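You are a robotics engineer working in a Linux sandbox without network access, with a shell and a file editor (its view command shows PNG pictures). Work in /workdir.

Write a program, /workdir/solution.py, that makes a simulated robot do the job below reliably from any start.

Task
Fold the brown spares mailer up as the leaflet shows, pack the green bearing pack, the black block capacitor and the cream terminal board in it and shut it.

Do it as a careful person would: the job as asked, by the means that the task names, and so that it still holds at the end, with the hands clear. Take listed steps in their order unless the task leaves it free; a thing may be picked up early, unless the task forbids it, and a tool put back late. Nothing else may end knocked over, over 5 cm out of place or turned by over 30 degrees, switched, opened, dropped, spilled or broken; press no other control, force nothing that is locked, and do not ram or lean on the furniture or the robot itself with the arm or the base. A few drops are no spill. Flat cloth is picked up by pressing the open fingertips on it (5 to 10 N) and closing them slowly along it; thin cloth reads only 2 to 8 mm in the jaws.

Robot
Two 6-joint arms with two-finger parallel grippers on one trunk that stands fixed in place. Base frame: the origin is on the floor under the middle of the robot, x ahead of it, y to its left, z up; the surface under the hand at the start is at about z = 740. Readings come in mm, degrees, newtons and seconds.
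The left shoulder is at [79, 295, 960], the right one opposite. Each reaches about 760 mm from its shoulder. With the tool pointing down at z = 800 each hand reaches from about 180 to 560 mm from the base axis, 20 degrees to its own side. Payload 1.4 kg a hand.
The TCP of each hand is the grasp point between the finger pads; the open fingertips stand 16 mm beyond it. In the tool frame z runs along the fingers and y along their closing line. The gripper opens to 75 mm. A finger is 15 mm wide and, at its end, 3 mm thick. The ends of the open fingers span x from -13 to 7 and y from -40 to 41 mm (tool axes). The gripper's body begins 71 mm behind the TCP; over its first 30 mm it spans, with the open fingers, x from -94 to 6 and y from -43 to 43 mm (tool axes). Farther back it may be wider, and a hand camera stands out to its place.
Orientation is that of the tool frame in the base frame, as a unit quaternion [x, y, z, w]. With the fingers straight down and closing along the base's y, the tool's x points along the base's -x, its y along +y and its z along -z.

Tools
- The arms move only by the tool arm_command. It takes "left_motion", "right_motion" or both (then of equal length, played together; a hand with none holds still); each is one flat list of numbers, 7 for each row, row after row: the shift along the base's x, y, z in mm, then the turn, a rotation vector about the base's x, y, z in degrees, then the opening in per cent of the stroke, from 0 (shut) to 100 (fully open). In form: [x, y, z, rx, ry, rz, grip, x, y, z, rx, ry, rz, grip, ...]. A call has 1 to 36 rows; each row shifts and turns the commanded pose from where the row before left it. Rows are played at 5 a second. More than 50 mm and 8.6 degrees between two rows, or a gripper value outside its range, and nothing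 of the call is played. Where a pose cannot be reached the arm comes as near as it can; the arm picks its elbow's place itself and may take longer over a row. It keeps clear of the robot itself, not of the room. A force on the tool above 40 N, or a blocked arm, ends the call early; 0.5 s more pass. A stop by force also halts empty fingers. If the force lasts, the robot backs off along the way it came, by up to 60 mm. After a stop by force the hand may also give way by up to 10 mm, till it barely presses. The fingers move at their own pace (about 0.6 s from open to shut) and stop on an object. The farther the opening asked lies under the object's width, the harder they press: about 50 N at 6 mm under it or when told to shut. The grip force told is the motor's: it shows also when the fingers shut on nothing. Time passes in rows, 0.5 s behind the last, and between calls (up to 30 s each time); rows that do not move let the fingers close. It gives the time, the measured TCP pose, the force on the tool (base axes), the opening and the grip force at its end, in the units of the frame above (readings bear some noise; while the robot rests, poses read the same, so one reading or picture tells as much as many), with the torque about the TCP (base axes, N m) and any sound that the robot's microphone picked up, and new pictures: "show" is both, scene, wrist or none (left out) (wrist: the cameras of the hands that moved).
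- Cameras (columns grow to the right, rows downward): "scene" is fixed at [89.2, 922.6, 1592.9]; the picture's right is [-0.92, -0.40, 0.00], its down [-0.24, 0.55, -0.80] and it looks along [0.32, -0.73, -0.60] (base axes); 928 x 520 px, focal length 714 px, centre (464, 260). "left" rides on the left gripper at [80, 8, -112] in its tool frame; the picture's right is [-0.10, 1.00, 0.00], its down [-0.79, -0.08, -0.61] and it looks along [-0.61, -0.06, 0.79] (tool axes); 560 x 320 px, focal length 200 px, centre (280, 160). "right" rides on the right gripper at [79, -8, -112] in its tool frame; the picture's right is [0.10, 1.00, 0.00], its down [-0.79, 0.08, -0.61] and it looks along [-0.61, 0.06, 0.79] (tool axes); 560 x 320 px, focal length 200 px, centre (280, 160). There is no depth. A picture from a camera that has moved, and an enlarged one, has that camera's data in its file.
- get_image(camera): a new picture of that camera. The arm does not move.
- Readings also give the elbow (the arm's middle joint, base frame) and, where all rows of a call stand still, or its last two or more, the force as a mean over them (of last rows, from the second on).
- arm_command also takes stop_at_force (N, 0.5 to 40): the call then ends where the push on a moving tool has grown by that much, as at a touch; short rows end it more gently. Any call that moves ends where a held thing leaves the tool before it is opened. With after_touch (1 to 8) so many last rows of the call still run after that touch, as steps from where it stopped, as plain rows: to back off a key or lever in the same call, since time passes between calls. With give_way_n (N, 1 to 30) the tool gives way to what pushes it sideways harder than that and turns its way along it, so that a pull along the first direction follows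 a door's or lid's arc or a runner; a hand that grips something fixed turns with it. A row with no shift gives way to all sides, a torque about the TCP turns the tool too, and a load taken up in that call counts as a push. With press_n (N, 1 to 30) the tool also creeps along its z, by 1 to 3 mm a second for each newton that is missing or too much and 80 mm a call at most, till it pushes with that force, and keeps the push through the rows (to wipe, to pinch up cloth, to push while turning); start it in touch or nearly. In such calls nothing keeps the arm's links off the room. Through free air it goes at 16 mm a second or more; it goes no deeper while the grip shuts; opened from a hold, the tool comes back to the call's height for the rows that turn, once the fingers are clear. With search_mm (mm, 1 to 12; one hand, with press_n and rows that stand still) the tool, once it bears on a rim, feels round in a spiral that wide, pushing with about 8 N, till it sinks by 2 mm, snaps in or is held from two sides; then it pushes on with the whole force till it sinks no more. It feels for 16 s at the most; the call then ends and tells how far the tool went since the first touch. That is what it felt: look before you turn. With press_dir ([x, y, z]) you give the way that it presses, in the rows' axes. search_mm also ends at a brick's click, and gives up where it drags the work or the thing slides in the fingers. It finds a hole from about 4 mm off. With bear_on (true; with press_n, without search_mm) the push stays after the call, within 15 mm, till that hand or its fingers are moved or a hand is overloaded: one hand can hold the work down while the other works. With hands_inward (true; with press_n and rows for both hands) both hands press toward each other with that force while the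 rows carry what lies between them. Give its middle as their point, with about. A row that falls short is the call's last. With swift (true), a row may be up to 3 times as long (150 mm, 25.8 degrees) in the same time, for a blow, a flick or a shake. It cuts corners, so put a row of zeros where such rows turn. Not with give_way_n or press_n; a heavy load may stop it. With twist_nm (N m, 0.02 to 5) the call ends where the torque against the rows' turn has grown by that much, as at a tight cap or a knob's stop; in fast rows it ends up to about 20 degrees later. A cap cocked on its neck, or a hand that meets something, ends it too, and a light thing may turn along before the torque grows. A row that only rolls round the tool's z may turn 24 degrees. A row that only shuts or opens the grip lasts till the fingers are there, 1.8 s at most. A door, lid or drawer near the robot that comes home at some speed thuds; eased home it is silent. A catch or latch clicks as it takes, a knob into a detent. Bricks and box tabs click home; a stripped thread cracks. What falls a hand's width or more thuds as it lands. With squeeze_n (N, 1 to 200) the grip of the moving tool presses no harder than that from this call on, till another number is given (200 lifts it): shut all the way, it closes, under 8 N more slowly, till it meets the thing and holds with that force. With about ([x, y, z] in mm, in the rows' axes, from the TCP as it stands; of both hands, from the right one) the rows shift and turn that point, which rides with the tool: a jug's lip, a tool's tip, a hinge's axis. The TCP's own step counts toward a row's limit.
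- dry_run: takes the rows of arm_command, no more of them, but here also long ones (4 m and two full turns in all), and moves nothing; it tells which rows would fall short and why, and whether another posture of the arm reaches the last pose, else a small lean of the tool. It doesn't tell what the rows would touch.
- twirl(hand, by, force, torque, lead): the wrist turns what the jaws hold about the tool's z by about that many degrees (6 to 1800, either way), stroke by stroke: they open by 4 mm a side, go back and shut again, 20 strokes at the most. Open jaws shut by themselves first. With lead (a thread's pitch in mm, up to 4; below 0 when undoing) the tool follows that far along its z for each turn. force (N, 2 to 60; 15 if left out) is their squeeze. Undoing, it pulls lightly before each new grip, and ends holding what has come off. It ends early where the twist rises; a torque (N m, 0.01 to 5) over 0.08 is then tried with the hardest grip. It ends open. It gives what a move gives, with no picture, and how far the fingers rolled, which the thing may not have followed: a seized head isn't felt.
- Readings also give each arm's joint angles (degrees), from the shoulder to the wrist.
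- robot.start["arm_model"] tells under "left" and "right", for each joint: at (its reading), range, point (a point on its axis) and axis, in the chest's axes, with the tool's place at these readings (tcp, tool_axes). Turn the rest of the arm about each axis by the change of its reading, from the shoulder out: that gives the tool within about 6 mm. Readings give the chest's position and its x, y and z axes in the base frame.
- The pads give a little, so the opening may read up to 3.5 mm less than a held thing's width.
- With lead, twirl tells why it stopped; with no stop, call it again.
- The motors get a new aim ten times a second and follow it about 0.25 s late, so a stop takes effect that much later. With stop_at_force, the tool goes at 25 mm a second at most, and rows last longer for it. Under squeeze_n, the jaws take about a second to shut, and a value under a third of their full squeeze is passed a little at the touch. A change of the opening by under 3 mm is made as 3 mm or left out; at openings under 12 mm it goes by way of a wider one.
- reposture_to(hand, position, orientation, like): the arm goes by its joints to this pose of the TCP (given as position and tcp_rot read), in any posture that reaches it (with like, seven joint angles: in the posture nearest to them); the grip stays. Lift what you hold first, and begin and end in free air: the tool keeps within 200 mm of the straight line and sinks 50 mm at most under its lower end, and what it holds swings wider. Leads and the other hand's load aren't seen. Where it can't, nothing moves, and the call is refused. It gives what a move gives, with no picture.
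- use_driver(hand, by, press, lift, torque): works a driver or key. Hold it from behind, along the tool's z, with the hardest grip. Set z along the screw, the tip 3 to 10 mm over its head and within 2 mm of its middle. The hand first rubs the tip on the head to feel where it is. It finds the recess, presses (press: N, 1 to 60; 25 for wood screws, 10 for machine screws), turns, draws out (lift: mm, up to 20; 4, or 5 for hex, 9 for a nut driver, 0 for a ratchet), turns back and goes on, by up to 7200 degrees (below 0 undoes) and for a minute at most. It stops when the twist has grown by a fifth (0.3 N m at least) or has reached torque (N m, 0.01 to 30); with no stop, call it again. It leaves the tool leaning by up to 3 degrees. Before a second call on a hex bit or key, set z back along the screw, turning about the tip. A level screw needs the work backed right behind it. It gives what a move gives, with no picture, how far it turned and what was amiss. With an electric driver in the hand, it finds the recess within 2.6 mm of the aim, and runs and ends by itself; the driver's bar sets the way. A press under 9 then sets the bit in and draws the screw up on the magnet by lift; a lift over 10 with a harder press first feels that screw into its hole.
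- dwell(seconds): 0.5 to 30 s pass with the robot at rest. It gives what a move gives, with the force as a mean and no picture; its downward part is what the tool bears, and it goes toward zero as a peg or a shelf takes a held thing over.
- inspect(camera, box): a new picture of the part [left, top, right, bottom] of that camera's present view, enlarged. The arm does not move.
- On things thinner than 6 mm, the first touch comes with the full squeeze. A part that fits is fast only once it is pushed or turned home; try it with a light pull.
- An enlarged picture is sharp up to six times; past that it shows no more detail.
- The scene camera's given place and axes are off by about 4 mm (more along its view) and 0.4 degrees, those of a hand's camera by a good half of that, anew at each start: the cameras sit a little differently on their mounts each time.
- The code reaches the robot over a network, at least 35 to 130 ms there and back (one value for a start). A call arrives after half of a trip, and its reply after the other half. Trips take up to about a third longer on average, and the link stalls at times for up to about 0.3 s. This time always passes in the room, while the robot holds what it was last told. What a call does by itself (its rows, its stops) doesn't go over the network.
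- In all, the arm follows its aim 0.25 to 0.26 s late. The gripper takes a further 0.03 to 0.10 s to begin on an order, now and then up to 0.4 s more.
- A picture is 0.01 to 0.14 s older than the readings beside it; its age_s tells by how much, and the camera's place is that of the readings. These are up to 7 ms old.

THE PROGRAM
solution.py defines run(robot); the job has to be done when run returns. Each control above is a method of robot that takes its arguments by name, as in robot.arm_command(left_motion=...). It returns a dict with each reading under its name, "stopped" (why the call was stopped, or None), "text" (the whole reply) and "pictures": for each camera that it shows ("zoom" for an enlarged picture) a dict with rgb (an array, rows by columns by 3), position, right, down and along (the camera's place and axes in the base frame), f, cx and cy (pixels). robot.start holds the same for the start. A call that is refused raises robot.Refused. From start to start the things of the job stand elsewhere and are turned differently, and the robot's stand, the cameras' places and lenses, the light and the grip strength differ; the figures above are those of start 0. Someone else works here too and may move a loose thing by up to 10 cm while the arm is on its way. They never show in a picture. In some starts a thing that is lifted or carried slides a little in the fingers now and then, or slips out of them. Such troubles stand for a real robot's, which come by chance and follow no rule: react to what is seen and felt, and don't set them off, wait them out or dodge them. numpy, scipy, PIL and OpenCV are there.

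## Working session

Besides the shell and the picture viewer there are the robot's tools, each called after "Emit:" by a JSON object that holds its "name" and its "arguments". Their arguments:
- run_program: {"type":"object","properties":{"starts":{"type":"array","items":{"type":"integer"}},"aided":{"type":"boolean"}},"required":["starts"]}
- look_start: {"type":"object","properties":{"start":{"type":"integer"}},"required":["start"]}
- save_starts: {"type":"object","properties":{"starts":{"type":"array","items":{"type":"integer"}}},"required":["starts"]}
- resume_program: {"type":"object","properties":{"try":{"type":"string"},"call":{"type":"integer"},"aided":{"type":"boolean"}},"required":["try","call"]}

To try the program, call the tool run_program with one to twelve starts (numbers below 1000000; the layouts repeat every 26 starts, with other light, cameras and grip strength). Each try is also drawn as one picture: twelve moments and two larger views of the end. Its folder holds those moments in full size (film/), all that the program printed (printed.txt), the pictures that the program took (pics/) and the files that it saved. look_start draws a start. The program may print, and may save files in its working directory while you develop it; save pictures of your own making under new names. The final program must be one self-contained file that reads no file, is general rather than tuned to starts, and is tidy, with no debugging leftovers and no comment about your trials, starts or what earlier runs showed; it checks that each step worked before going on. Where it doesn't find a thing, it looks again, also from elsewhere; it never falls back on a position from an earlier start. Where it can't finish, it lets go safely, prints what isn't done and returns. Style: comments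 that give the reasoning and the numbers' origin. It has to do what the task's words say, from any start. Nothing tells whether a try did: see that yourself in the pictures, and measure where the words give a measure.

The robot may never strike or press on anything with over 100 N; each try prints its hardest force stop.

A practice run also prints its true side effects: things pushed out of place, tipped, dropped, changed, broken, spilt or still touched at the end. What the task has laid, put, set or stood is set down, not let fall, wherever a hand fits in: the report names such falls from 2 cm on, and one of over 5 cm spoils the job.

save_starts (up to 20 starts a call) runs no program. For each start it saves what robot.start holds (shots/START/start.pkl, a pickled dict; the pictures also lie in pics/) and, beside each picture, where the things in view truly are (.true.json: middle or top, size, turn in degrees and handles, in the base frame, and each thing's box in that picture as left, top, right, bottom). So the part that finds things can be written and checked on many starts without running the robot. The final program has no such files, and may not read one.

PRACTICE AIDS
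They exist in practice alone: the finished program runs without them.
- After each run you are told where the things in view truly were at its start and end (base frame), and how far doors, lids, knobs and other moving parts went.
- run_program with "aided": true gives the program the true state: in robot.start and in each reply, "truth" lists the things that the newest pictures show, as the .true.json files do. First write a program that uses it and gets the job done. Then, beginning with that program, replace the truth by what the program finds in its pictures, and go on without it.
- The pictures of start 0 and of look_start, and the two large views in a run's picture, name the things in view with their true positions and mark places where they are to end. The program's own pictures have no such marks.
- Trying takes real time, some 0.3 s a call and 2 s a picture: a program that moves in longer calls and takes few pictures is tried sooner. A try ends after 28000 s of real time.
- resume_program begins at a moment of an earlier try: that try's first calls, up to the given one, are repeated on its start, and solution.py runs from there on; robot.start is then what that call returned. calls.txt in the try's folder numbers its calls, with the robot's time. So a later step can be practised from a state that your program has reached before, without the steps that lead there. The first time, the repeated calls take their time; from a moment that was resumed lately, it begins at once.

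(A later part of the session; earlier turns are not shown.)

Emit:
{"name": "run_program", "arguments": {"starts": [18,11,3,5], "aided": true}}

```text
start 18: the program ran to its end; ended at 109 s after 28 calls; force stops 0; side effects: none; picture: runs/054_start18/film.png
truly, at the start (base frame, mm): brown spares mailer middle [469.0, -72.0, 741.0], turned -87.0 degrees; green bearing pack middle [523.0, 262.0, 749.0], turned -70.0 degrees; brown spares mailer inside top [473.0, -72.0, 743.0], turned -87.0 degrees; black block capacitor middle [696.0, 104.0, 750.0], turned 13.0 degrees; cream terminal board middle [407.0, -386.0, 751.0], turned -152.0 degrees; brown spares mailer right front ear middle [391.0, -186.0, 741.0], turned to -0.0 degrees (shut 90.0, open 0.0); brown spares mailer front wall middle [384.0, -76.0, 741.0], turned to 0.0 degrees (shut 90.0, open 0.0); brown spares mailer right outer wall middle [475.0, -189.0, 741.0], turned to -0.0 degrees (shut 90.0, open 0.0); brown spares mailer left front ear middle [380.0, 33.0, 741.0], turned to -0.0 degrees (shut 90.0, open 0.0); brown spares mailer right wall top middle [477.0, -222.0, 741.0], turned to 0.0 degrees (shut 90.0, open 0.0); brown spares mailer right inner wall middle [478.0, -254.0, 741.0], turned to 0.0 degrees (shut 90.0, open 0.0); brown spares mailer left outer wall middle [463.0, 45.0, 741.0], turned to -0.0 degrees (shut 90.0, open 0.0); brown spares mailer right back ear middle [559.0, -178.0, 741.0], turned to 0.0 degrees (shut 90.0, open 0.0); brown spares mailer back wall middle [555.0, -68.0, 741.0], turned to -0.0 degrees (shut 90.0, open 0.0); brown spares mailer left wall top middle [462.0, 78.0, 741.0], turned to 0.0 degrees (shut 90.0, open 0.0); brown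 spares mailer left inner wall middle [460.0, 109.0, 741.0], turned to 0.0 degrees (shut 90.0, open 0.0)
truly, at the end (base frame, mm): brown spares mailer middle [469.0, -72.0, 741.0], turned -87.0 degrees; green bearing pack middle [523.0, 262.0, 749.0], turned -70.0 degrees; brown spares mailer inside top [473.0, -72.0, 743.0], turned -87.0 degrees; black block capacitor middle [696.0, 104.0, 750.0], turned 13.0 degrees; cream terminal board middle [407.0, -386.0, 751.0], turned -152.0 degrees; brown spares mailer right front ear middle [391.0, -186.0, 741.0], turned to -0.0 degrees (shut 90.0, open 0.0); brown spares mailer right inner wall middle [478.0, -254.0, 741.0], turned to 0.0 degrees (shut 90.0, open 0.0); brown spares mailer right wall top middle [477.0, -222.0, 741.0], turned to 0.0 degrees (shut 90.0, open 0.0); brown spares mailer right outer wall middle [475.0, -189.0, 741.0], turned to -0.0 degrees (shut 90.0, open 0.0); brown spares mailer front wall middle [384.0, -76.0, 741.0], turned to 0.0 degrees (shut 90.0, open 0.0); brown spares mailer left inner wall middle [460.0, 109.0, 741.0], turned to 0.0 degrees (shut 90.0, open 0.0); brown spares mailer right back ear middle [559.0, -178.0, 741.0], turned to 0.0 degrees (shut 90.0, open 0.0); curved phase paper middle [502.0, -610.0, 770.0], turned 0.0 degrees; brown spares mailer left wall top middle [462.0, 78.0, 741.0], turned to 0.0 degrees (shut 90.0, open 0.0); curved phase paper middle [542.0, -610.0, 770.0], turned 0.0 degrees; brown spares mailer left front ear middle [380.0, 33.0, 741.0], turned to -0.0 degrees (shut 90.0, open 0.0)
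truly, parts that move: brown spares mailer right front ear turns from 90 (shut) to 0 (open) degrees: -0 at the start, -0 to -0 on the way, -0 at the end; brown spares mailer front wall turns from 90 (shut) to 0 (open) degrees: 0 at the start, 0 to 0 on the way, 0 at the end; brown spares mailer right outer wall turns from 90 (shut) to 0 (open) degrees: -0 at the start, -0 to -0 on the way, -0 at the end; brown spares mailer left front ear turns from 90 (shut) to 0 (open) degrees: -0 at the start, -0 to -0 on the way, -0 at the end; brown spares mailer right wall top turns from 90 (shut) to 0 (open) degrees: 0 at the start, 0 to 0 on the way, 0 at the end; brown spares mailer right inner wall turns from 90 (shut) to 0 (open) degrees: 0 at the start, 0 to 0 on the way, 0 at the end; brown spares mailer left outer wall turns from 90 (shut) to 0 (open) degrees: -0 at the start, -0 to -0 on the way, -0 at the end; brown spares mailer right back ear turns from 90 (shut) to 0 (open) degrees: 0 at the start, 0 to 0 on the way, 0 at the end
FAILED s)
    ~~~~~~~~~~~~~~~^^^^^^^^^^^^^^^^^^
  File "solution.py", line 1118, in shift_part
    raise Stuck(f"the {part.name} is out of reach")
<run_path>.Stuck: the black block capacitor is out of reach

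start 11: the program ran to its end; ended at 548 s after 266 calls; force stops 0; side effects: none; picture: runs/054_start11/film.png
truly, at the start (base frame, mm): brown spares mailer middle [435.0, 146.0, 741.0], turned -99.0 degrees; green bearing pack middle [474.0, 382.0, 749.0], turned 94.0 degrees; brown spares mailer inside top [439.0, 145.0, 743.0], turned -99.0 degrees; black block capacitor middle [624.0, 225.0, 753.0], turned 132.0 degrees; cream terminal board middle [526.0, -251.0, 751.0], turned -37.0 degrees; brown spares mailer right front ear middle [335.0, 51.0, 742.0], turned to -0.0 degrees (shut 90.0, open 0.0); brown spares mailer right inner wall middle [407.0, -34.0, 741.0], turned to 0.0 degrees (shut 90.0, open 0.0); brown spares mailer right wall top middle [412.0, -2.0, 741.0], turned to -0.0 degrees (shut 90.0, open 0.0); brown spares mailer left front ear middle [369.0, 268.0, 742.0], turned to 0.0 degrees (shut 90.0, open 0.0); brown spares mailer right outer wall middle [417.0, 30.0, 741.0], turned to -0.0 degrees (shut 90.0, open 0.0); brown spares mailer left outer wall middle [454.0, 262.0, 742.0], turned to 0.0 degrees (shut 90.0, open 0.0); brown spares mailer left wall top middle [459.0, 294.0, 742.0], turned to -0.0 degrees (shut 90.0, open 0.0); brown spares mailer front wall middle [351.0, 159.0, 742.0], turned to -0.0 degrees (shut 90.0, open 0.0); brown spares mailer left inner wall middle [464.0, 325.0, 742.0], turned to -0.0 degrees (shut 90.0, open 0.0); brown spares mailer right back ear middle [501.0, 24.0, 741.0], turned to 0.0 degrees (shut 90.0, open 0.0); brown spares mailer left back ear middle [536.0, 241.0, 742.0], turned to 0.0 degrees (shut 90.0, open 0.0)
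truly, at the end (base frame, mm): brown spares mailer middle [401.0, -3.0, 741.0], turned -87.0 degrees; green bearing pack middle [399.0, -5.0, 752.0], turned 3.0 degrees; brown spares mailer inside top [405.0, -3.0, 743.0], turned -87.0 degrees; black block capacitor middle [568.0, 329.0, 750.0], turned -177.0 degrees; cream terminal board middle [525.0, -336.0, 751.0], turned -2.0 degrees; brown spares mailer left wall top middle [397.0, 82.0, 800.0], turned to 80.1 degrees (shut 90.0, open 0.0); brown spares mailer right wall top middle [405.0, -88.0, 800.0], turned to 81.1 degrees (shut 90.0, open 0.0); brown spares mailer left outer wall middle [397.0, 85.0, 771.0], turned to 89.6 degrees (shut 90.0, open 0.0); brown spares mailer left inner wall middle [397.0, 78.0, 772.0], turned to 99.1 degrees (shut 90.0, open 0.0); brown spares mailer right outer wall middle [405.0, -92.0, 771.0], turned to 89.5 degrees (shut 90.0, open 0.0); brown spares mailer right inner wall middle [405.0, -85.0, 772.0], turned to 98.1 degrees (shut 90.0, open 0.0); brown spares mailer front wall middle [344.0, -6.0, 770.0], turned to 88.6 degrees (shut 90.0, open 0.0); brown spares mailer left back ear middle [480.0, 110.0, 742.0], turned to 0.9 degrees (shut 90.0, open 0.0); brown spares mailer right back ear middle [490.0, -109.0, 742.0], turned to 0.9 degrees (shut 90.0, open 0.0); brown spares mailer back wall middle [487.0, 1.0, 742.0], turned to 0.0 degrees (shut 90.0, open 0.0); brown spares mailer left lid wing middle [567.0, 103.0, 742.0], turned to 0.6 degrees (shut 90.0, open 0.0)
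truly, parts that move: brown spares mailer right front ear turns from 90 (shut) to 0 (open) degrees: -0 at the start, -11.5 to 151.3 on the way, 89.5 at the end; brown spares mailer right inner wall turns from 90 (shut) to 0 (open) degrees: 0 at the start, 0 to 104.6 on the way, 98.1 at the end; brown spares mailer right wall top turns from 90 (shut) to 0 (open) degrees: -0 at the start, -1.1 to 98.8 on the way, 81.1 at the end; brown spares mailer left front ear turns from 90 (shut) to 0 (open) degrees: 0 at the start, -11.5 to 155.9 on the way, 89.5 at the end; brown spares mailer right outer wall turns from 90 (shut) to 0 (open) degrees: -0 at the start, -0.1 to 90.5 on the way, 89.5 at the end; brown spares mailer left outer wall turns from 90 (shut) to 0 (open) degrees: 0 at the start, -0.1 to 90.5 on the way, 89.6 at the end; brown spares mailer left wall top turns from 90 (shut) to 0 (open) degrees: -0 at the start, -1.2 to 88.3 on the way, 80.1 at the end; brown spares mailer front wall turns from 90 (shut) to 0 (open) degrees: -0 at the start, -0 to 140.3 on the way, 88.6 at the end
FAILED ^^^^^^^^^^^^^^^^^^^^^^^^^^^^^^^^
  File "solution.py", line 1100, in pick
    raise Stuck(f"the {part.name} could not be picked up")
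<run_path>.Stuck: the black block capacitor could not be picked up

start 3: the program ran to its end; ended at 149 s after 60 calls; force stops 1, the hardest at 40 N; side effects: none; picture: runs/054_start3/film.png
truly, at the start (base frame, mm): brown spares mailer middle [348.0, -19.0, 742.0], turned 146.0 degrees; green bearing pack middle [305.0, 221.0, 749.0], turned 139.0 degrees; brown spares mailer inside top [346.0, -22.0, 743.0], turned 146.0 degrees; black block capacitor middle [423.0, 243.0, 750.0], turned -169.0 degrees; cream terminal board middle [347.0, -373.0, 751.0], turned -84.0 degrees; brown spares mailer right front ear middle [303.0, 112.0, 742.0], turned to -0.0 degrees (shut 90.0, open 0.0); brown spares mailer right outer wall middle [250.0, 46.0, 742.0], turned to -0.0 degrees (shut 90.0, open 0.0); brown spares mailer right wall top middle [223.0, 64.0, 742.0], turned to -0.0 degrees (shut 90.0, open 0.0); brown spares mailer right inner wall middle [197.0, 82.0, 742.0], turned to -0.0 degrees (shut 90.0, open 0.0); brown spares mailer front wall middle [395.0, 52.0, 742.0], turned to -0.0 degrees (shut 90.0, open 0.0); brown spares mailer back wall middle [300.0, -90.0, 742.0], turned to -0.1 degrees (shut 90.0, open 0.0); brown spares mailer lid middle [254.0, -160.0, 742.0], turned to -0.0 degrees (shut 90.0, open 0.0); brown spares mailer left lid wing middle [335.0, -215.0, 742.0], turned to -0.0 degrees (shut 90.0, open 0.0); brown spares mailer left back ear middle [393.0, -150.0, 742.0], turned to -0.0 degrees (shut 90.0, open 0.0); brown spares mailer tuck flap middle [210.0, -227.0, 742.0], turned to 0.0 degrees (shut 90.0, open 0.0); brown spares mailer right lid wing middle [172.0, -106.0, 742.0], turned to -0.0 degrees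 (shut 90.0, open 0.0)
truly, at the end (base frame, mm): brown spares mailer middle [349.0, 24.0, 742.0], turned 163.0 degrees; green bearing pack middle [502.0, 330.0, 749.0], turned -175.0 degrees; brown spares mailer inside top [348.0, 20.0, 743.0], turned 163.0 degrees; black block capacitor middle [580.0, 321.0, 750.0], turned -179.0 degrees; cream terminal board middle [347.0, -373.0, 751.0], turned -84.0 degrees; brown spares mailer left back ear middle [429.0, -89.0, 742.0], turned to 0.1 degrees (shut 90.0, open 0.0); brown spares mailer left lid wing middle [392.0, -168.0, 742.0], turned to 0.0 degrees (shut 90.0, open 0.0); brown spares mailer left wall top middle [492.0, -20.0, 742.0], turned to -0.1 degrees (shut 90.0, open 0.0); brown spares mailer left inner wall middle [522.0, -30.0, 742.0], turned to 0.1 degrees (shut 90.0, open 0.0); brown spares mailer left outer wall middle [461.0, -11.0, 742.0], turned to -0.0 degrees (shut 90.0, open 0.0); brown spares mailer back wall middle [324.0, -58.0, 742.0], turned to 0.0 degrees (shut 90.0, open 0.0); brown spares mailer lid middle [299.0, -138.0, 742.0], turned to 0.1 degrees (shut 90.0, open 0.0); brown spares mailer left front ear middle [479.0, 72.0, 742.0], turned to 0.0 degrees (shut 90.0, open 0.0); brown spares mailer tuck flap middle [275.0, -215.0, 742.0], turned to 0.0 degrees (shut 90.0, open 0.0); brown spares mailer front wall middle [374.0, 105.0, 742.0], turned to 0.0 degrees (shut 90.0, open 0.0); brown spares mailer right lid wing middle [205.0, -110.0, 742.0], turned to 0.0 degrees (shut 90.0, open 0.0)
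truly, parts that move: brown spares mailer right front ear turns from 90 (shut) to 0 (open) degrees: -0 at the start, -0 to -0 on the way, -0 at the end; brown spares mailer right outer wall turns from 90 (shut) to 0 (open) degrees: -0 at the start, -0 to -0 on the way, -0 at the end; brown spares mailer right wall top turns from 90 (shut) to 0 (open) degrees: -0 at the start, -0 to -0 on the way, -0 at the end; brown spares mailer right inner wall turns from 90 (shut) to 0 (open) degrees: -0 at the start, -0 to -0 on the way, -0 at the end; brown spares mailer front wall turns from 90 (shut) to 0 (open) degrees: -0 at the start, -0 to -0 on the way, 0 at the end; brown spares mailer back wall turns from 90 (shut) to 0 (open) degrees: -0.1 at the start, -0.1 to 0 on the way, 0 at the end; brown spares mailer lid turns from 90 (shut) to 0 (open) degrees: -0 at the start, -0 to 0.1 on the way, 0.1 at the end; brown spares mailer left lid wing turns from 90 (shut) to 0 (open) degrees: -0 at the start, -0 to -0 on the way, 0 at the end
FAILED ise Stopped(stop)
<run_path>.Stopped: stopped in row 20 (right hand): the force on the tool passed its limit at 40 N (the readings are from after the stop); the commanded pose is now the measured one

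start 5: the program ran to its end; ended at 193 s after 83 calls; force stops 0; side effects: sp box lid is still touched; picture: runs/054_start5/film.png
truly, at the start (base frame, mm): brown spares mailer middle [412.0, 86.0, 742.0], turned -84.0 degrees; green bearing pack middle [565.0, 330.0, 749.0], turned -128.0 degrees; brown spares mailer inside top [416.0, 87.0, 743.0], turned -84.0 degrees; black block capacitor middle [476.0, 472.0, 750.0], turned -70.0 degrees; cream terminal board middle [504.0, -232.0, 751.0], turned 81.0 degrees; brown spares mailer right front ear middle [340.0, -32.0, 742.0], turned to -0.0 degrees (shut 90.0, open 0.0); brown spares mailer front wall middle [327.0, 78.0, 742.0], turned to -0.0 degrees (shut 90.0, open 0.0); brown spares mailer left inner wall middle [393.0, 267.0, 742.0], turned to -0.0 degrees (shut 90.0, open 0.0); brown spares mailer left front ear middle [317.0, 187.0, 742.0], turned to -0.0 degrees (shut 90.0, open 0.0); brown spares mailer left wall top middle [396.0, 235.0, 742.0], turned to -0.0 degrees (shut 90.0, open 0.0); brown spares mailer right outer wall middle [424.0, -30.0, 742.0], turned to -0.0 degrees (shut 90.0, open 0.0); brown spares mailer left outer wall middle [400.0, 203.0, 742.0], turned to -0.0 degrees (shut 90.0, open 0.0); brown spares mailer right wall top middle [428.0, -63.0, 742.0], turned to -0.0 degrees (shut 90.0, open 0.0); brown spares mailer right inner wall middle [431.0, -94.0, 742.0], turned to -0.0 degrees (shut 90.0, open 0.0); brown spares mailer left back ear middle [484.0, 204.0, 742.0], turned to -0.0 degrees (shut 90.0, open 0.0); brown spares mailer right back ear middle [507.0, -14.0, 742.0], turned to -0.0 degrees (shut 90.0, open 0.0)
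truly, at the end (base frame, mm): brown spares mailer middle [413.0, 25.0, 742.0], turned -93.0 degrees; green bearing pack middle [498.0, 371.0, 749.0], turned -81.0 degrees; brown spares mailer inside top [417.0, 25.0, 743.0], turned -93.0 degrees; black block capacitor middle [476.0, 472.0, 750.0], turned -70.0 degrees; cream terminal board middle [501.0, -320.0, 751.0], turned 86.0 degrees; brown spares mailer right lid wing middle [578.0, -81.0, 742.0], turned to 0.0 degrees (shut 90.0, open 0.0); brown spares mailer right back ear middle [492.0, -88.0, 742.0], turned to 0.0 degrees (shut 90.0, open 0.0); brown spares mailer lid middle [582.0, 17.0, 741.0], turned to 0.0 degrees (shut 90.0, open 0.0); brown spares mailer back wall middle [498.0, 21.0, 741.0], turned to -0.0 degrees (shut 90.0, open 0.0); brown spares mailer tuck flap middle [662.0, 14.0, 741.0], turned to 0.0 degrees (shut 90.0, open 0.0); brown spares mailer right outer wall middle [407.0, -92.0, 742.0], turned to 0.1 degrees (shut 90.0, open 0.0); brown spares mailer right wall top middle [406.0, -124.0, 742.0], turned to 0.0 degrees (shut 90.0, open 0.0); brown spares mailer right inner wall middle [404.0, -156.0, 742.0], turned to 0.0 degrees (shut 90.0, open 0.0); brown spares mailer left lid wing middle [588.0, 115.0, 742.0], turned to 0.1 degrees (shut 90.0, open 0.0); brown spares mailer left back ear middle [502.0, 131.0, 742.0], turned to 0.0 degrees (shut 90.0, open 0.0); brown spares mailer right front ear middle [324.0, -81.0, 742.0], turned to 0.1 degrees (shut 90.0, open 0.0)
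truly, parts that move: brown spares mailer right front ear turns from 90 (shut) to 0 (open) degrees: -0 at the start, -0 to 0.1 on the way, 0.1 at the end; brown spares mailer front wall turns from 90 (shut) to 0 (open) degrees: -0 at the start, -0 to 0.1 on the way, 0.1 at the end; brown spares mailer left inner wall turns from 90 (shut) to 0 (open) degrees: -0 at the start, -0 to -0 on the way, 0 at the end; brown spares mailer left front ear turns from 90 (shut) to 0 (open) degrees: -0 at the start, -0 to 0.1 on the way, 0.1 at the end; brown spares mailer left wall top turns from 90 (shut) to 0 (open) degrees: -0 at the start, -0 to -0 on the way, 0 at the end; brown spares mailer right outer wall turns from 90 (shut) to 0 (open) degrees: -0 at the start, -0 to 0.1 on the way, 0.1 at the end; brown spares mailer left outer wall turns from 90 (shut) to 0 (open) degrees: -0 at the start, -0 to -0 on the way, 0 at the end; brown spares mailer right wall top turns from 90 (shut) to 0 (open) degrees: -0 at the start, -0 to -0 on the way, 0 at the end
FAILED "solution.py", line 381, in play
    raise Stopped(stop)
<run_path>.Stopped: stopped in row 7 (right hand): the arm was blocked (hand on something outside); the commanded pose is now the measured one
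```

```bash
cd /workdir; cat runs/054_start18/log.txt | cut -c1-220; echo ------; cat runs/054_start3/log.txt | cut -c1-220; echo -----; cat runs/054_start5/log.txt | cut -c1-220
```

```text
   left [3.1 1.6 3.2 1.9 1.6 3.2 3.4 3.2 1.9 2.5 1.9 1.9 1.9] [-0.1  0.8 -0.6 -5.2  0.6 -2.6] [-24.3 -10.1   4.1] [ 0.7 -1.1] [-1.4 -3.1  2.9 -0.  -0.1  0. ]
   right [1.  1.2 4.6 1.8 1.9 2.1 1.6 1.  1.6 1.1 1.8 1.5 1.1] [-0.2  0.8  0.   1.6 -0.3  0.7] [ 8.  -4.5 -1.5] [-0.2 -1.5] [-1.4 -1.  -7.4  0.2  0.1  0.1]
   moved 0.07960666751198255 229
gauge [-1.5 -5.1] -0.13337548750574513
[calibrated] c17 t63 box(468,-77,-87,tilt0) 
      green [521.5 256.9 749. ] yaw -70.0 in box [-330.7   71.4    9. ] 17 tilt 0
      black [694.5  98.9 750. ] yaw 13.0 in box [-163.9  235.9   10. ] 100 tilt 0
      cream [ 405.5 -391.1  751. ] yaw -152.0 in box [310.3 -78.3  11. ] -65 tilt 0
   spot green bearing pack 1.71 [523. 255.] 18
      err [ 1.5 -1.9] -2.0
   spot black block capacitor 1.42 [693.  99.] 18
      err [-1.5  0.1] 5.0
   spot cream terminal board 0.93 [ 405. -386.] 18
   spot cream terminal board 0.93 [ 405. -386.] 18
   spot cream terminal board 1.39 [ 407. -389.] 30
      err [1.5 2.1] 2.0
edge 345.0 goal (412+0j)
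   gains [208, 1977, 0] best 24
Traceback (most recent call last):
  File "solution.py", line 1912, in guarded
    for name in steps: t=time.process_time(); (getattr(job,name) if isinstance(name,str) else name)(); print(f'== {name} done, cpu {time.process_time()-t:.0f}')
                                              ~~~~~~~~~~~~~~~~~~~~~~~~~~~~~~~~~~~~~~~~~~~~~~~~~~~~~^^
  File "solution.py", line 1332, in set_out
    self.park(goal)
    ~~~~~~~~~^^^^^^
  File "solution.py", line 1184, in park
    self.shift_part(arm, part, costs)
    ~~~~~~~~~~~~~~~^^^^^^^^^^^^^^^^^^
  File "solution.py", line 1118, in shift_part
    raise Stuck(f"the {part.name} is out of reach")
<run_path>.Stuck: the black block capacitor is out of reach

[failed] c28 t98 box(468,-77,-87,tilt0) 
      r tip [ 268.8 -152.7  215.6] miss [-2.   0.2  2.9] F [-0.3 -0.   2.8] dq [ 0.2 -0.1 -0.6  0.7 -0.4 -0.2] gap 74.9
------
   left [0.8 3.1 2.2 1.3 2.4 2.4 2.9 1.3 2.5 2.1 1.6] [-0.6 -1.   0.8  7.6 -1.3  1.1] [35.2  1.5 -6.3] [ 0.3 -0.1] [ 0.6 -0.8  6.  -0.1  0.  -0. ]
   right [0.8 0.5 2.2 1.1 1.7 0.9 1.4 1.3 1.  2.  2.6 0.9] [-0.1  0.3 -0.2 -0.7 -0.8  2.7] [-3.  -2.4 -0.5] [-0. -1.] [ 1.  -0.6  2.5  0.3  0.   0. ]
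   moved 0.15114304917803806 165
gauge [-0.2  0.8] 0.3215417113093224
[calibrated] c17 t63 box(348,-18,146,tilt0) 
      green [304.8 221.8 749. ] yaw 139.0 in box [ 169.9 -174.9    9. ] -7 tilt 0
      black [422.8 243.8 750. ] yaw -169.0 in box [  84.3 -259.1   10. ] 45 tilt 0
      cream [ 346.8 -372.2  751. ] yaw -84.0 in box [-197.1  294.    11. ] 130 tilt 0
   spot green bearing pack 1.39 [306. 220.] 51
      err [ 1.2 -1.8] 2.0
   spot black block capacitor 1.33 [424. 241.] 189
      err [ 1.2 -2.8] -2.0
   spot cream terminal board 1.37 [ 346. -371.] 96
      err [-0.8  1.2] 0.0
edge 195.0 goal (362+0j)
   gains [430, 378, 0] best 11
   spot green bearing pack 0.00 [306. 220.] 0
   spot green bearing pack 1.07 [348. 266.] 51
   spot green bearing pack 1.32 [348. 266.] 51
      err [ 1.2 -1.8] 2.0
   spot green bearing pack 1.68 [347. 266.] 48
      err [ 0.2 -1.8] -1.0
   grip miss [1.8 0.4 1.1] lean 10
   opening 49.5 50.0
   spot green bearing pack 1.86 [505. 329.] 6
      err [ 3.2 -1.8] 1.0
   gains [0, 330, 0] best 55
   spot black block capacitor 1.76 [424. 243.] 192
      err [ 1.2 -0.8] 1.0
   grip miss [-1.1 -1.  -0.8] lean 10
   opening 33.0 42.0
   spot black block capacitor 1.69 [589. 319.] 180
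      err [ 9.2 -2.8] -1.0
   gains [1, 14, 0] best 46
   flat 325 [347.  -18.4] 146.35284734385036
[flat] c54 t139 box(348,-18,146,tilt0) 
      green [501.8 330.8 749. ] yaw -175.0 in box [  67.5 -375.4    9. ] 39 tilt 0
      black [579.8 321.8 750. ] yaw -179.0 in box [  -2.2 -411.6   10. ] 35 tilt 0
   push right (-165+53.3j) 25 0 -> 361 46 181
  !! 57 stopped in row 20 (right hand): the force on the tool passed its limit at 40 N (the readings are from after the stop); the commanded pose is now the measured one
Traceback (most recent call last):
  File "solution.py", line 1912, in guarded
    for name in steps: t=time.process_time(); (getattr(job,name) if isinstance(name,str) else name)(); print(f'== {name} done, cpu {time.process_time()-t:.0f}')
                                              ~~~~~~~~~~~~~~~~~~~~~~~~~~~~~~~~~~~~~~~~~~~~~~~~~~~~~^^
  File "solution.py", line 1333, in set_out
    self.place_blank(goal)
    ~~~~~~~~~~~~~~~~^^^^^^
  File "solution.py", line 1318, in place_blank
    self.look_flat()
    ~~~~~~~~~~~~~~^^
  File "solution.py", line 1908, in look_flat
    def look_flat(job): _flat(job); job.robot.seen=set(job.robot.T); tell(job,'flat')
                        ~~~~~^^^^^
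  File "solution.py", line 1007, in look_flat
    views = self.views(posture=posture)
  File "solution.py", line 916, in views
    self.play()
    ~~~~~~~~~^^
  File "solution.py", line 381, in play
    raise Stopped(stop)
<run_path>.Stopped: stopped in row 20 (right hand): the force on the tool passed its limit at 40 N (the readings are from after the stop); the commanded pose is now the measured one

[failed] c60 t149 box(349,25,163,tilt0) 
      r tip [-160.6    3.9    2. ] miss [0. 0. 0.] F [-0.1  0.1 -0.3] dq [0. 0. 0. 0. 0. 0.] gap 0.2
-----
   left [1.  1.1 3.9 1.8 1.6 1.4 1.4 1.2 1.  1.4 2.3 1.5 1.1] [-0.5  0.7 -0.5  2.  -1.9 -1.7] [-0.9 -9.9 -2.8] [ 0.2 -1.3] [ 0.8  1.  -2.1 -0.  -0.2 -0.2]
   right [0.6 1.  3.  1.2 1.8 2.1 1.  0.8 0.6 1.3 0.6 1.6 1. ] [ 0.8  0.6 -0.5 -1.8  1.3 -4.3] [-14.9  -9.   -1.1] [-0.1 -1.5] [-0.7  0.8 -1.8 -0.1 -0.  -0. ]
   moved 0.04790758874545985 160
gauge [ -8.6 -10.8] 0.07424623496424942
[calibrated] c17 t63 box(403,75,-84,tilt0) 
      green [556.4 319.2 749. ] yaw -128.0 in box [-226.7  177.7    9. ] -44 tilt 0
      black [467.4 461.2 750. ] yaw -70.0 in box [-377.2  104.    10. ] 14 tilt 0
      cream [ 495.4 -242.8  751. ] yaw 81.0 in box [325.9  58.3  11. ] 165 tilt 0
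   spot green bearing pack 1.46 [558. 318.] 54
      err [ 1.6 -1.2] 2.0
   spot black block capacitor 0.68 [ 770. -180.] 99
   spot black block capacitor 0.72 [ 781. -178.] 282
   spot black block capacitor 0.92 [463. 460.] 111
   spot black block capacitor 1.51 [462. 460.] 114
      err [-5.4 -1.2] -176.0
   spot cream terminal board 1.81 [ 497. -241.] 81
      err [1.6 1.8] 0.0
edge 285.0 goal (412+0j)
   gains [43, 0, 303] best 4
   spot cream terminal board 1.83 [ 498. -243.] 81
      err [ 2.6 -0.2] 0.0
   grip miss [ 0.4  0.5 -0.5] lean 10
   opening 55.1 56.0
   spot cream terminal board 1.82 [ 495. -331.] 87
      err [ 2.6 -0.2] 1.0
   gains [43, 0, 0] best 4
   spot green bearing pack 1.79 [558. 317.] 51
      err [ 1.6 -2.2] -1.0
   grip miss [ 1.3 -1.  -1.3] lean 10
   opening 49.4 50.0
   spot green bearing pack 1.79 [492. 360.] 9
      err [ 2.6 -0.2] 0.0
   gains [0, 0, 0] best 0
   flat 513 [404.1  75.1] -83.95666582486277
[flat] c58 t153 box(403,75,-84,tilt0) 
      green [489.4 360.2 749. ] yaw -81.0 in box [-274.4  115.3    9. ] 3 tilt 0
      cream [ 492.4 -330.8  751. ] yaw 86.0 in box [413.1  46.1  11. ] 170 tilt 0
   push left (-137.3+80j) 5 0 -> 407 8 -92
   flat 567 [404.9  13.8] -92.58930044330631
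[flat] c64 t166 box(404,14,-93,tilt0) 
== set_out done, cpu 71
CHECKPOINT placed call 64
== <function run.<locals>.<lambda> at 0x7fb0d7dbd760> done, cpu 0
lean 15
gap 74.5 miss [1.6 4.3 2.5]
[rolled] c71 t178 box(404,14,-93,tilt0) 
      r tip [ 45.6 -64.9  15.6] miss [-0.6 -8.8  7.1] F [ -0.5  -2.4 -16.3] dq [ 0.2 -0.9  1.   1.2 -1.4 -0.4] gap 45.2
gap 45.2
[look FW] c76 t185 box(404,14,-93,tilt0) 
      fit [np.int64(158), np.int64(201), np.int64(202)] d(0.0,-0.6,0.4) 
lean 40
  !! 80 stopped in row 7 (right hand): the arm was blocked (hand on something outside); the commanded pose is now the measured one
Traceback (most recent call last):
  File "solution.py", line 1912, in guarded
    for name in steps: t=time.process_time(); (getattr(job,name) if isinstance(name,str) else name)(); print(f'== {name} done, cpu {time.process_time()-t:.0f}')
                                              ~~~~~~~~~~~~~~~~~~~~~~~~~~~~~~~~~~~~~~~~~~~~~~~~~~~~~^^
  File "solution.py", line 1482, in walls
    self.prise(self.right, (WING, 174), X, 48.8, top=30, squeeze=12, force=15)
    ~~~~~~~~~~^^^^^^^^^^^^^^^^^^^^^^^^^^^^^^^^^^^^^^^^^^^^^^^^^^^^^^^^^^^^^^^^
  File "solution.py", line 1369, in prise
    self.play()
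    ~~~~~~~~~^^
  File "solution.py", line 381, in play
    raise Stopped(stop)
<run_path>.Stopped: stopped in row 7 (right hand): the arm was blocked (hand on something outside); the commanded pose is now the measured one

[failed] c83 t193 box(404,14,-93,tilt0) 
      r tip [ 95.8 173.7   5.6] miss [0. 0. 0.] F [ 0.   0.5 -0.6] dq [0. 0. 0. 0. 0. 0.] gap 74.9
```

```bash
cd /workdir; cat runs/054_start11/log.txt | cut -c1-200
```

```text
   left [1.4 0.5 2.1 1.7 1.7 2.4 1.4 2.  1.3] [ 0.1  0.6 -0.5  1.2  1.2 -4.1] [ 8.1 -1.8 -2.4] [-0.1 -1.2] [ 0.8 -1.3  2.  -0.2  0.1  0.1]
   right [1.5 0.9 2.5 1.1 0.8 1.6 1.4 1.2 1.6] [ 0.4 -0.3  0.   2.8  0.5  2.9] [18.   3.5 -3. ] [-0.2 -0.8] [0.1 0.6 4.4 0.  0.  0. ]
   moved 0.04257491256829311 183
gauge [4.  3.3] 0.054806672253121747
[calibrated] c17 t59 box(439,149,-99,tilt0) 
      green [478.  385.3 749. ] yaw 94.0 in box [-239.2    1.6    9. ] -167 tilt 0
      black [628.  228.3 753. ] yaw 132.0 in box [-107.6  174.3   13. ] -129 tilt 0
      cream [ 530.  -247.7  751. ] yaw -37.0 in box [377.9 152.   11. ] 62 tilt 0
   spot green bearing pack 1.32 [480. 385.] 0
      err [ 2.  -0.3] -4.0
   spot black block capacitor 1.55 [627. 227.] 132
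      err [-1.  -1.3] 0.0
   spot cream terminal board 1.79 [ 532. -244.] 144
      err [2.  3.7] 1.0
edge 350.0 goal (412+0j)
   gains [51, 553, 276] best 83
   spot black block capacitor 1.72 [626. 230.] 132
      err [-2.   1.7] 0.0
   grip miss [-2.2 -1.   0.6] lean 25
   opening 33.2 42.0
   spot black block capacitor 1.83 [571. 333.] 183
      err [-1.   0.7] 0.0
   gains [35, 4, 276] best 4
   spot cream terminal board 1.89 [ 533. -247.] 141
      err [3.  0.7] -2.0
   grip miss [ 2.9 -0.5  2.4] lean 10
   opening 35.0 36.0
   spot cream terminal board 1.92 [ 534. -330.] 177
      err [5.  2.7] -1.0
   gains [35, 4, 0] best 97
   spot green bearing pack 1.85 [478. 385.] 3
      err [ 0.  -0.3] -1.0
   grip miss [-1.  -0.1  0.2] lean 10
   opening 49.2 50.0
   spot green bearing pack 1.77 [478. 394.] 12
      err [1.  0.7] -1.0
   gains [0, 4, 0] best 77
   flat 458 [438.3 147.7] -98.03721744656686
[flat] c63 t151 box(438,147,-98,tilt0) 
      green [477.  393.3 749. ] yaw 103.0 in box [-249.     4.4    9. ] -159 tilt 0
      black [572.  332.3 750. ] yaw -177.0 in box [-201.8  106.9   10. ] -79 tilt 0
      cream [ 529.  -332.7  751. ] yaw -2.0 in box [462.7 156.9  11. ] 96 tilt 0
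   push left (-137.3+80j) 5 0 -> 388 37 -92
   flat 462 [399.6  39.1] -94.43702916287174
[flat] c68 t164 box(399,39,-95,tilt0) 
   push left (-212-30j) 5 0 -> 413 -9 -94
   flat 439 [409.    0.7] -94.08836293575158
[flat] c73 t174 box(409,0,-94,tilt0) 
== set_out done, cpu 53
CHECKPOINT placed call 73
== <function run.<locals>.<lambda> at 0x7faf914ed760> done, cpu 0
lean 0
gap 67.8 miss [-0.8 -1.5  3.1]
[rolled] c80 t188 box(411,0,-94,tilt0) FW15
      r tip [ 44.  -72.2  14. ] miss [ 1.  -1.4  7.5] F [ -0.2  -1.1 -15.2] dq [-0.  -0.8  0.   1.1 -0.   0.3] gap 47.5
gap 47.5
[look FW] c85 t194 box(411,0,-94,tilt0) 
      fit [np.int64(182), np.int64(117), np.int64(153)] d(0.3,0.1,0.1) 
lean 30
gap 63.2 miss [3.2 2.1 4.6]
[rolled] c92 t207 box(410,1,-94,tilt0) RLW8
      r tip [ 88.7 174.   13.4] miss [-3.   0.   8.2] F [  0.5  -1.9 -10.9] dq [ 0.3 -0.7 -0.4  0.7  0.3  0.6] gap 44.8
gap 44.8
[look RLW] c97 t213 box(410,1,-94,tilt0) 
      fit [np.int64(179), np.int64(118), np.int64(161)] d(0.6,0.3,0.3) 
CHECKPOINT prised call 97
felt -0.4080215988234217
hover miss [ 0.9 -0.2 -0.6]
[under] c102 t224 box(412,3,-91,tilt0) RLW16
      r tip [100.7 158.8   5.4] miss [-8.7 -2.7  2.6] F [-4.1  0.2 -0.8] dq [ 0.8  0.1 -0.3 -0.1 -0.8  0.5] gap 0.0
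under miss [-2.2  8.9  2.6]
short -24.784589458126934 push [-3.   0.2 -3.6]
[flat] c103 t230 box(412,3,-91,tilt0) 
      r tip [70.6  7.5 18.8] miss [-4.7 19.4 16.1] F [-1.2  0.1 -0.8] dq [-0.3 -1.1 -1.4 -3.1 -1.2  0.9] gap 0.0
[look BW lid RLW] c108 t246 box(412,3,-91,tilt0) 
      fit [np.int64(190), np.int64(103), np.int64(171)] d(0.3,0.5,0.0) RLW-7
CHECKPOINT back call 108
felt -7.121921483891276
hover miss [0.2 0.3 0.3]
[under] c115 t257 box(412,3,-91,tilt0) 
      r tip [  39.2 -112.7    4.8] miss [ 0.9  0.7 -1. ] F [-0.1  0.9 -1.3] dq [-0.1  0.2  0.1 -0.2 -0.  -0.4] gap 0.0
under miss [ 0.7 -0.9 -1. ]
short 2.4699951048607693 push [ 2.6 -0.  -4.2]
[flat] c116 t260 box(417,0,-88,tilt0) FW138 LFE-5 RFE-5
      r tip [ 43.2 -18.   34.4] miss [-3.2 -2.2 -4.3] F [-1.5  4.3 -6.7] dq [ 0.2  0.8 -0.4  0.1 -0.8  0.1] gap 0.0
[look FW] c121 t276 box(417,0,-88,tilt0) FW83 LFE-0 RFE-0
      fit [np.int64(200), np.int64(81), np.int64(189)] d(0.6,0.4,0.3) RLW-7
CHECKPOINT walls call 121
== walls done, cpu 5
short -5.391073994327089 push [0.7 0.4 0. ]
[flat] c124 t286 box(417,0,-88,tilt0) 
      r tip [54.3 39.4 25.3] miss [-0.3 -6.1 -5.2] F [-0.9  0.5 -0.7] dq [0.2 0.3 0.7 0.3 0.3 0.5] gap 0.0
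short -1.8622677160376937 push [-0.7  0.3  0. ]
[flat] c129 t299 box(417,0,-88,tilt0) FW76 RFE151
      r tip [ 54.4 -35.4  22.1] miss [-0.4  2.3 -2.1] F [-1.9  0.8 -0. ] dq [ 0.1  0.2  0.1 -1.3  0.8  1. ] gap 0.0
lean 20
gap 63.2 miss [0.2 1.5 1.3]
[rolled] c137 t319 box(418,0,-88,tilt0) RFE90 RIW36 RWT4
      r tip [170.4  -8.7  19.2] miss [-3.  -1.3  4.7] F [ -0.8  -1.  -10.7] dq [ 0.6 -0.8  0.3  0.4  0.4  0.9] gap 51.8
gap 51.8
[look RFE RBE RIW] c142 t328 box(418,0,-88,tilt0) RFE87 RIW11 RLW8 RWT-1
      fit [np.int64(177), np.int64(96), np.int64(186)] d(-0.6,0.1,0.2) FW+4 RFE-5
CHECKPOINT ears1 call 142
short -2.3617026591323866 push [ 0.7 -0.3  0. ]
[flat] c144 t336 box(418,0,-88,tilt0) 
      l tip [54.9 36.3 25.3] miss [-1.  -3.1 -5.2] F [-1.3  0.7 -0.5] dq [ 0.2  0.8 -0.1  0.3  0.1  0.5] gap 0.0
short -4.341734888136673 push [-0.7 -0.4  0. ]
[flat] c150 t350 box(418,0,-88,tilt0) LFE156
      l tip [ 55.2 -38.8  21.6] miss [-1.2  5.3 -2. ] F [-1.3 -0.3 -0.7] dq [ 0.1  0.4 -1.   0.4  0.8  0.4] gap 0.0
lean 20
gap 62.8 miss [ 1.3 -2.9  2. ]
[rolled] c158 t370 box(418,0,-88,tilt0) LFE91 LIW36 LWT4
      l tip [172.  -10.9  18.1] miss [-4.6  0.9  5.8] F [ -1.   -0.7 -10.5] dq [ 0.7 -1.   0.3 -0.1  0.7  0.8] gap 52.0
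gap 52.0
[look LFE LBE LIW] c164 t386 box(418,0,-88,tilt0) FW83 LFE89 LIW12 LWT-1
      fit [np.int64(195), np.int64(69), np.int64(166)] d(-0.3,0.5,0.3) 
CHECKPOINT ears2 call 164
felt -0.5656425861698735
hover miss [-2.5 -0.8  0.4]
[under] c173 t398 box(418,0,-88,tilt0) LIW17 LOW3 LWT2
      l tip [193.7 -15.6   8.7] miss [ 1.3  1.6 -3.4] F [-2.1  1.3 -0.7] dq [-0.   0.5  0.1 -1.1  0.8  0.7] gap 0.0
under miss [ 1.6  1.3 -3.4]
[propped] c178 t413 box(418,0,-88,tilt0) LIW36 LOW90 LWT54
      l tip [ 74.9 -20.1  46. ] miss [-5.   6.1  4.1] F [-3.   1.8 -6. ] dq [ 0.2  0.4 -0.6 -1.6 -0.1  0.3] gap 63.0
[rolled] c180 t416 box(418,-4,-88,tilt0) LIW71 LWT88
      l tip [ 75.4 -19.   23.7] miss [4.7 5.  5.7] F [ 1.4 -0.7  0.1] dq [-0.  -0.3 -0.6  0.9  2.2  0. ] gap 31.5
opening 15.5
[pinched] c182 t417 box(413,8,-90,tilt0) LFE91 LIW98 LWT72
      l tip [ 89.8 -22.2  22.2] miss [-4.8  8.2  5.8] F [ 0.2 -0.1 -1.5] dq [ 0.  -0.2 -0.7 -0.9  0.6 -0. ] gap 15.5
opening 11.0 clicks 0
[down -7] c184 t419 box(415,5,-90,tilt0) LIW104 LWT76
      l tip [ 91.8 -22.5  20.2] miss [-4.8  8.5  7.2] F [ 2.2 -2.   1. ] dq [ 0.7 -0.3 -0.6 -0.9  2.3 -0.1] gap 11.0
  !! 185 heard: click, click
opening 15.2 clicks 2
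[down -14] c186 t421 box(414,4,-89,tilt0) LIW99 LWT81
      l tip [ 92.7 -22.6  21.2] miss [-3.9  8.6  6. ] F [ 1.5 -1.3  0. ] dq [ 0.7 -0.1 -0.5 -1.2  2.4 -0.9] gap 15.2
[unpropped] c188 t423 box(411,8,-88,tilt0) FW86 LFE90
      l tip [ 93.3 -26.6  20.1] miss [-0.5  4.   1.2] F [ 0.   0.7 -2.5] dq [-0.2  0.1 -0.3 -0.4  0.2 -0.2] gap 9.0
[look LOW LWT LIW] c193 t429 box(411,8,-88,tilt0) 
      fit [np.int64(184), np.int64(74), np.int64(188)] d(-0.6,0.3,0.1) 
CHECKPOINT s1 call 193
[leaned] c195 t437 box(411,8,-88,tilt0) 
      l tip [23.9 -2.  -1. ] miss [-3.9  2.   7. ] F [ 0.9  0.8 -9.8] dq [ 0.3 -0.5 -0.9  0.7 -0.2 -0.7] gap 0.0
felt 0.9028953478311319
hover miss [-1.4 -0.4 -0.9]
[under] c204 t448 box(411,8,-88,tilt0) FW88 RIW17 ROW2 RWT2
      r tip [193.6 -14.2  10.5] miss [ 1.4  0.2 -3.8] F [-1.7  0.8 -0.6] dq [-0.1  0.5  0.2 -0.8  0.7  0.4] gap 0.0
under miss [ 0.2 -1.4 -3.8]
[propped] c205 t457 box(411,8,-88,tilt0) RFE90 RIW37 ROW90 RWT53
      r tip [ 72.2 -18.6  47.9] miss [-2.3  4.6  2.3] F [-0.9  0.8 -3.2] dq [-0.1  0.5 -0.  -2.  -0.4  0.4] gap 63.0
[rolled] c207 t460 box(410,11,-88,tilt0) RIW59 RWT99
      r tip [ 75.2 -19.6  24.6] miss [4.9 5.6 4.8] F [ 1.4 -0.3 -0.8] dq [-0.1 -0.2 -0.4  0.4  2.2 -0.1] gap 33.5
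opening 19.2
[pinched] c209 t462 box(409,1,-86,tilt0) RIW83 RWT83
      r tip [ 87.3 -18.5  24.9] miss [-2.3  4.6  3.1] F [ 0.7 -0.9 -0.1] dq [ 0.3  0.  -0.6 -0.2  1.   0. ] gap 19.2
opening 16.8 clicks 0
[down -7] c211 t463 box(408,1,-86,tilt0) RFE92 RIW105 RWT69
      r tip [ 89.5 -21.4  22.2] miss [-2.5  7.4  5.2] F [ 2.3 -1.4 -1.3] dq [ 0.5 -0.2 -0.3 -1.2  2.  -0.1] gap 16.8
  !! 212 heard: click, click
opening 15.5 clicks 2
[down -14] c213 t465 box(407,2,-86,tilt0) RFE90 RIW100 RWT81
      r tip [ 92.4 -23.   21.4] miss [-3.6  9.   5.8] F [ 1.6 -1.7  0.4] dq [ 0.6  0.  -0.7 -1.1  2.3 -1. ] gap 15.5
[unpropped] c215 t466 box(405,0,-87,tilt0) 
      r tip [ 93.  -23.9  21. ] miss [-0.5  0.9  0.4] F [-0.1  0.3 -2. ] dq [ 0.1 -0.   0.1 -0.4  0.2 -0. ] gap 9.0
[look ROW RWT RIW] c220 t472 box(405,0,-87,tilt0) RIW98
      fit [np.int64(179), np.int64(145), np.int64(171)] d(0.3,-0.1,-0.3) 
CHECKPOINT s2 call 220
== sides done, cpu 8
   spot green bearing pack 1.91 [477. 394.] 12
      err [0.  0.7] -1.0
   grip miss [-1.6 -0.8 -1.6] lean 20
   opening 49.2 50.0
   spot green bearing pack 1.40 [404.   1.] 0
      err [1.  2.7] -3.0
[look ] c233 t496 box(405,0,-87,tilt0) 
      green [403.   -1.7 752. ] yaw 3.0 in box [ 1.9 -2.1 12. ] 90 tilt 0
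      fit [np.int64(163), np.int64(151), np.int64(171)] d(0.1,-0.3,-0.3) FW+4 RIW-3
   spot black block capacitor 0.95 [571. 332.] 27
   spot black block capacitor 1.33 [571. 330.] 183
      err [-1.  -2.3] 0.0
   spot black block capacitor 1.02 [575. 325.] 204
   spot black block capacitor 1.41 [572. 330.] 183
      err [ 0.  -2.3] 0.0
   spot black block capacitor 1.04 [571. 333.] 27
   spot black block capacitor 1.40 [571. 329.] 180
      err [-1.  -3.3] -3.0
   spot black block capacitor 1.02 [572. 333.] 24
   spot black block capacitor 1.36 [571. 330.] 183
      err [-1.  -2.3] 0.0
   spot black block capacitor 1.00 [571. 333.] 27
   spot black block capacitor 1.40 [571. 330.] 183
      err [-1.  -2.3] 0.0
Traceback (most recent call last):
  File "solution.py", line 1912, in guarded
    for name in steps: t=time.process_time(); (getattr(job,name) if isinstance(name,str) else name)(); print(f'== {name} done, cpu {time.process_time()-t:.0f}')
                                              ~~~~~~~~~~~~~~~~~~~~~~~~~~~~~~~~~~~~~~~~~~~~~~~~~~~~~^^
  File "solution.py", line 1212, in pack
    self.pack_part(self.left, capacitor, 50, -8)
    ~~~~~~~~~~~~~~^^^^^^^^^^^^^^^^^^^^^^^^^^^^^^
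  File "solution.py", line 1193, in pack_part
    if not (held := self.pick(arm, part, across_length(part), [PACKING_LEAN])):
                    ~~~~~~~~~^^^^^^^^^^^^^^^^^^^^^^^^^^^^^^^^^^^^^^^^^^^^^^^^
  File "solution.py", line 1100, in pick
    raise Stuck(f"the {part.name} could not be picked up")
<run_path>.Stuck: the black block capacitor could not be picked up

[failed] c266 t544 box(405,0,-87,tilt0) 
      r tip [ 211.  -111.7  290.9] miss [-2.1 -1.3 -7.2] F [-0.7  0.6 -5.7] dq [ 0.9  0.9  0.9 -0.3  0.5  0.6] gap 75.0
```

```bash
cd /workdir
ls runs/054_start11/*.jpg | tr '\n' ' '; cd runs/054_start11; python3 - <<'E'
import cv2,glob,numpy as np
F=sorted(glob.glob('z*.jpg')); I=[cv2.imread(f) for f in F]
S=[i for i in I if i.shape[1]==560]
S=S[:6]+S[-9:]
cv2.imwrite('/workdir/tmp/m.png',np.vstack([np.hstack(S[i:i+3]) for i in range(0,15,3)]))
E
```

```text
runs/054_start11/z019.jpg runs/054_start11/z031.jpg runs/054_start11/z033.jpg runs/054_start11/z045.jpg runs/054_start11/z047.jpg runs/054_start11/z059.jpg runs/054_start11/z085.jpg runs/054_start11/z097.jpg runs/054_start11/z108.jpg runs/054_start11/z121.jpg runs/054_start11/z142.jpg runs/054_start11/z164.jpg runs/054_start11/z180.jpg runs/054_start11/z182.jpg runs/054_start11/z184.jpg runs/054_start11/z186.jpg runs/054_start11/z188.jpg runs/054_start11/z193.jpg runs/054_start11/z195.jpg runs/054_start11/z207.jpg runs/054_start11/z209.jpg runs/054_start11/z211.jpg runs/054_start11/z213.jpg runs/054_start11/z215.jpg runs/054_start11/z220.jpg runs/054_start11/z222.jpg runs/054_start11/z229.jpg runs/054_start11/z233.jpg runs/054_start11/z235.jpg runs/054_start11/z241.jpg runs/054_start11/z247.jpg runs/054_start11/z253.jpg runs/054_start11/z259.jpg runs/054_start11/z266.jpg 
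```

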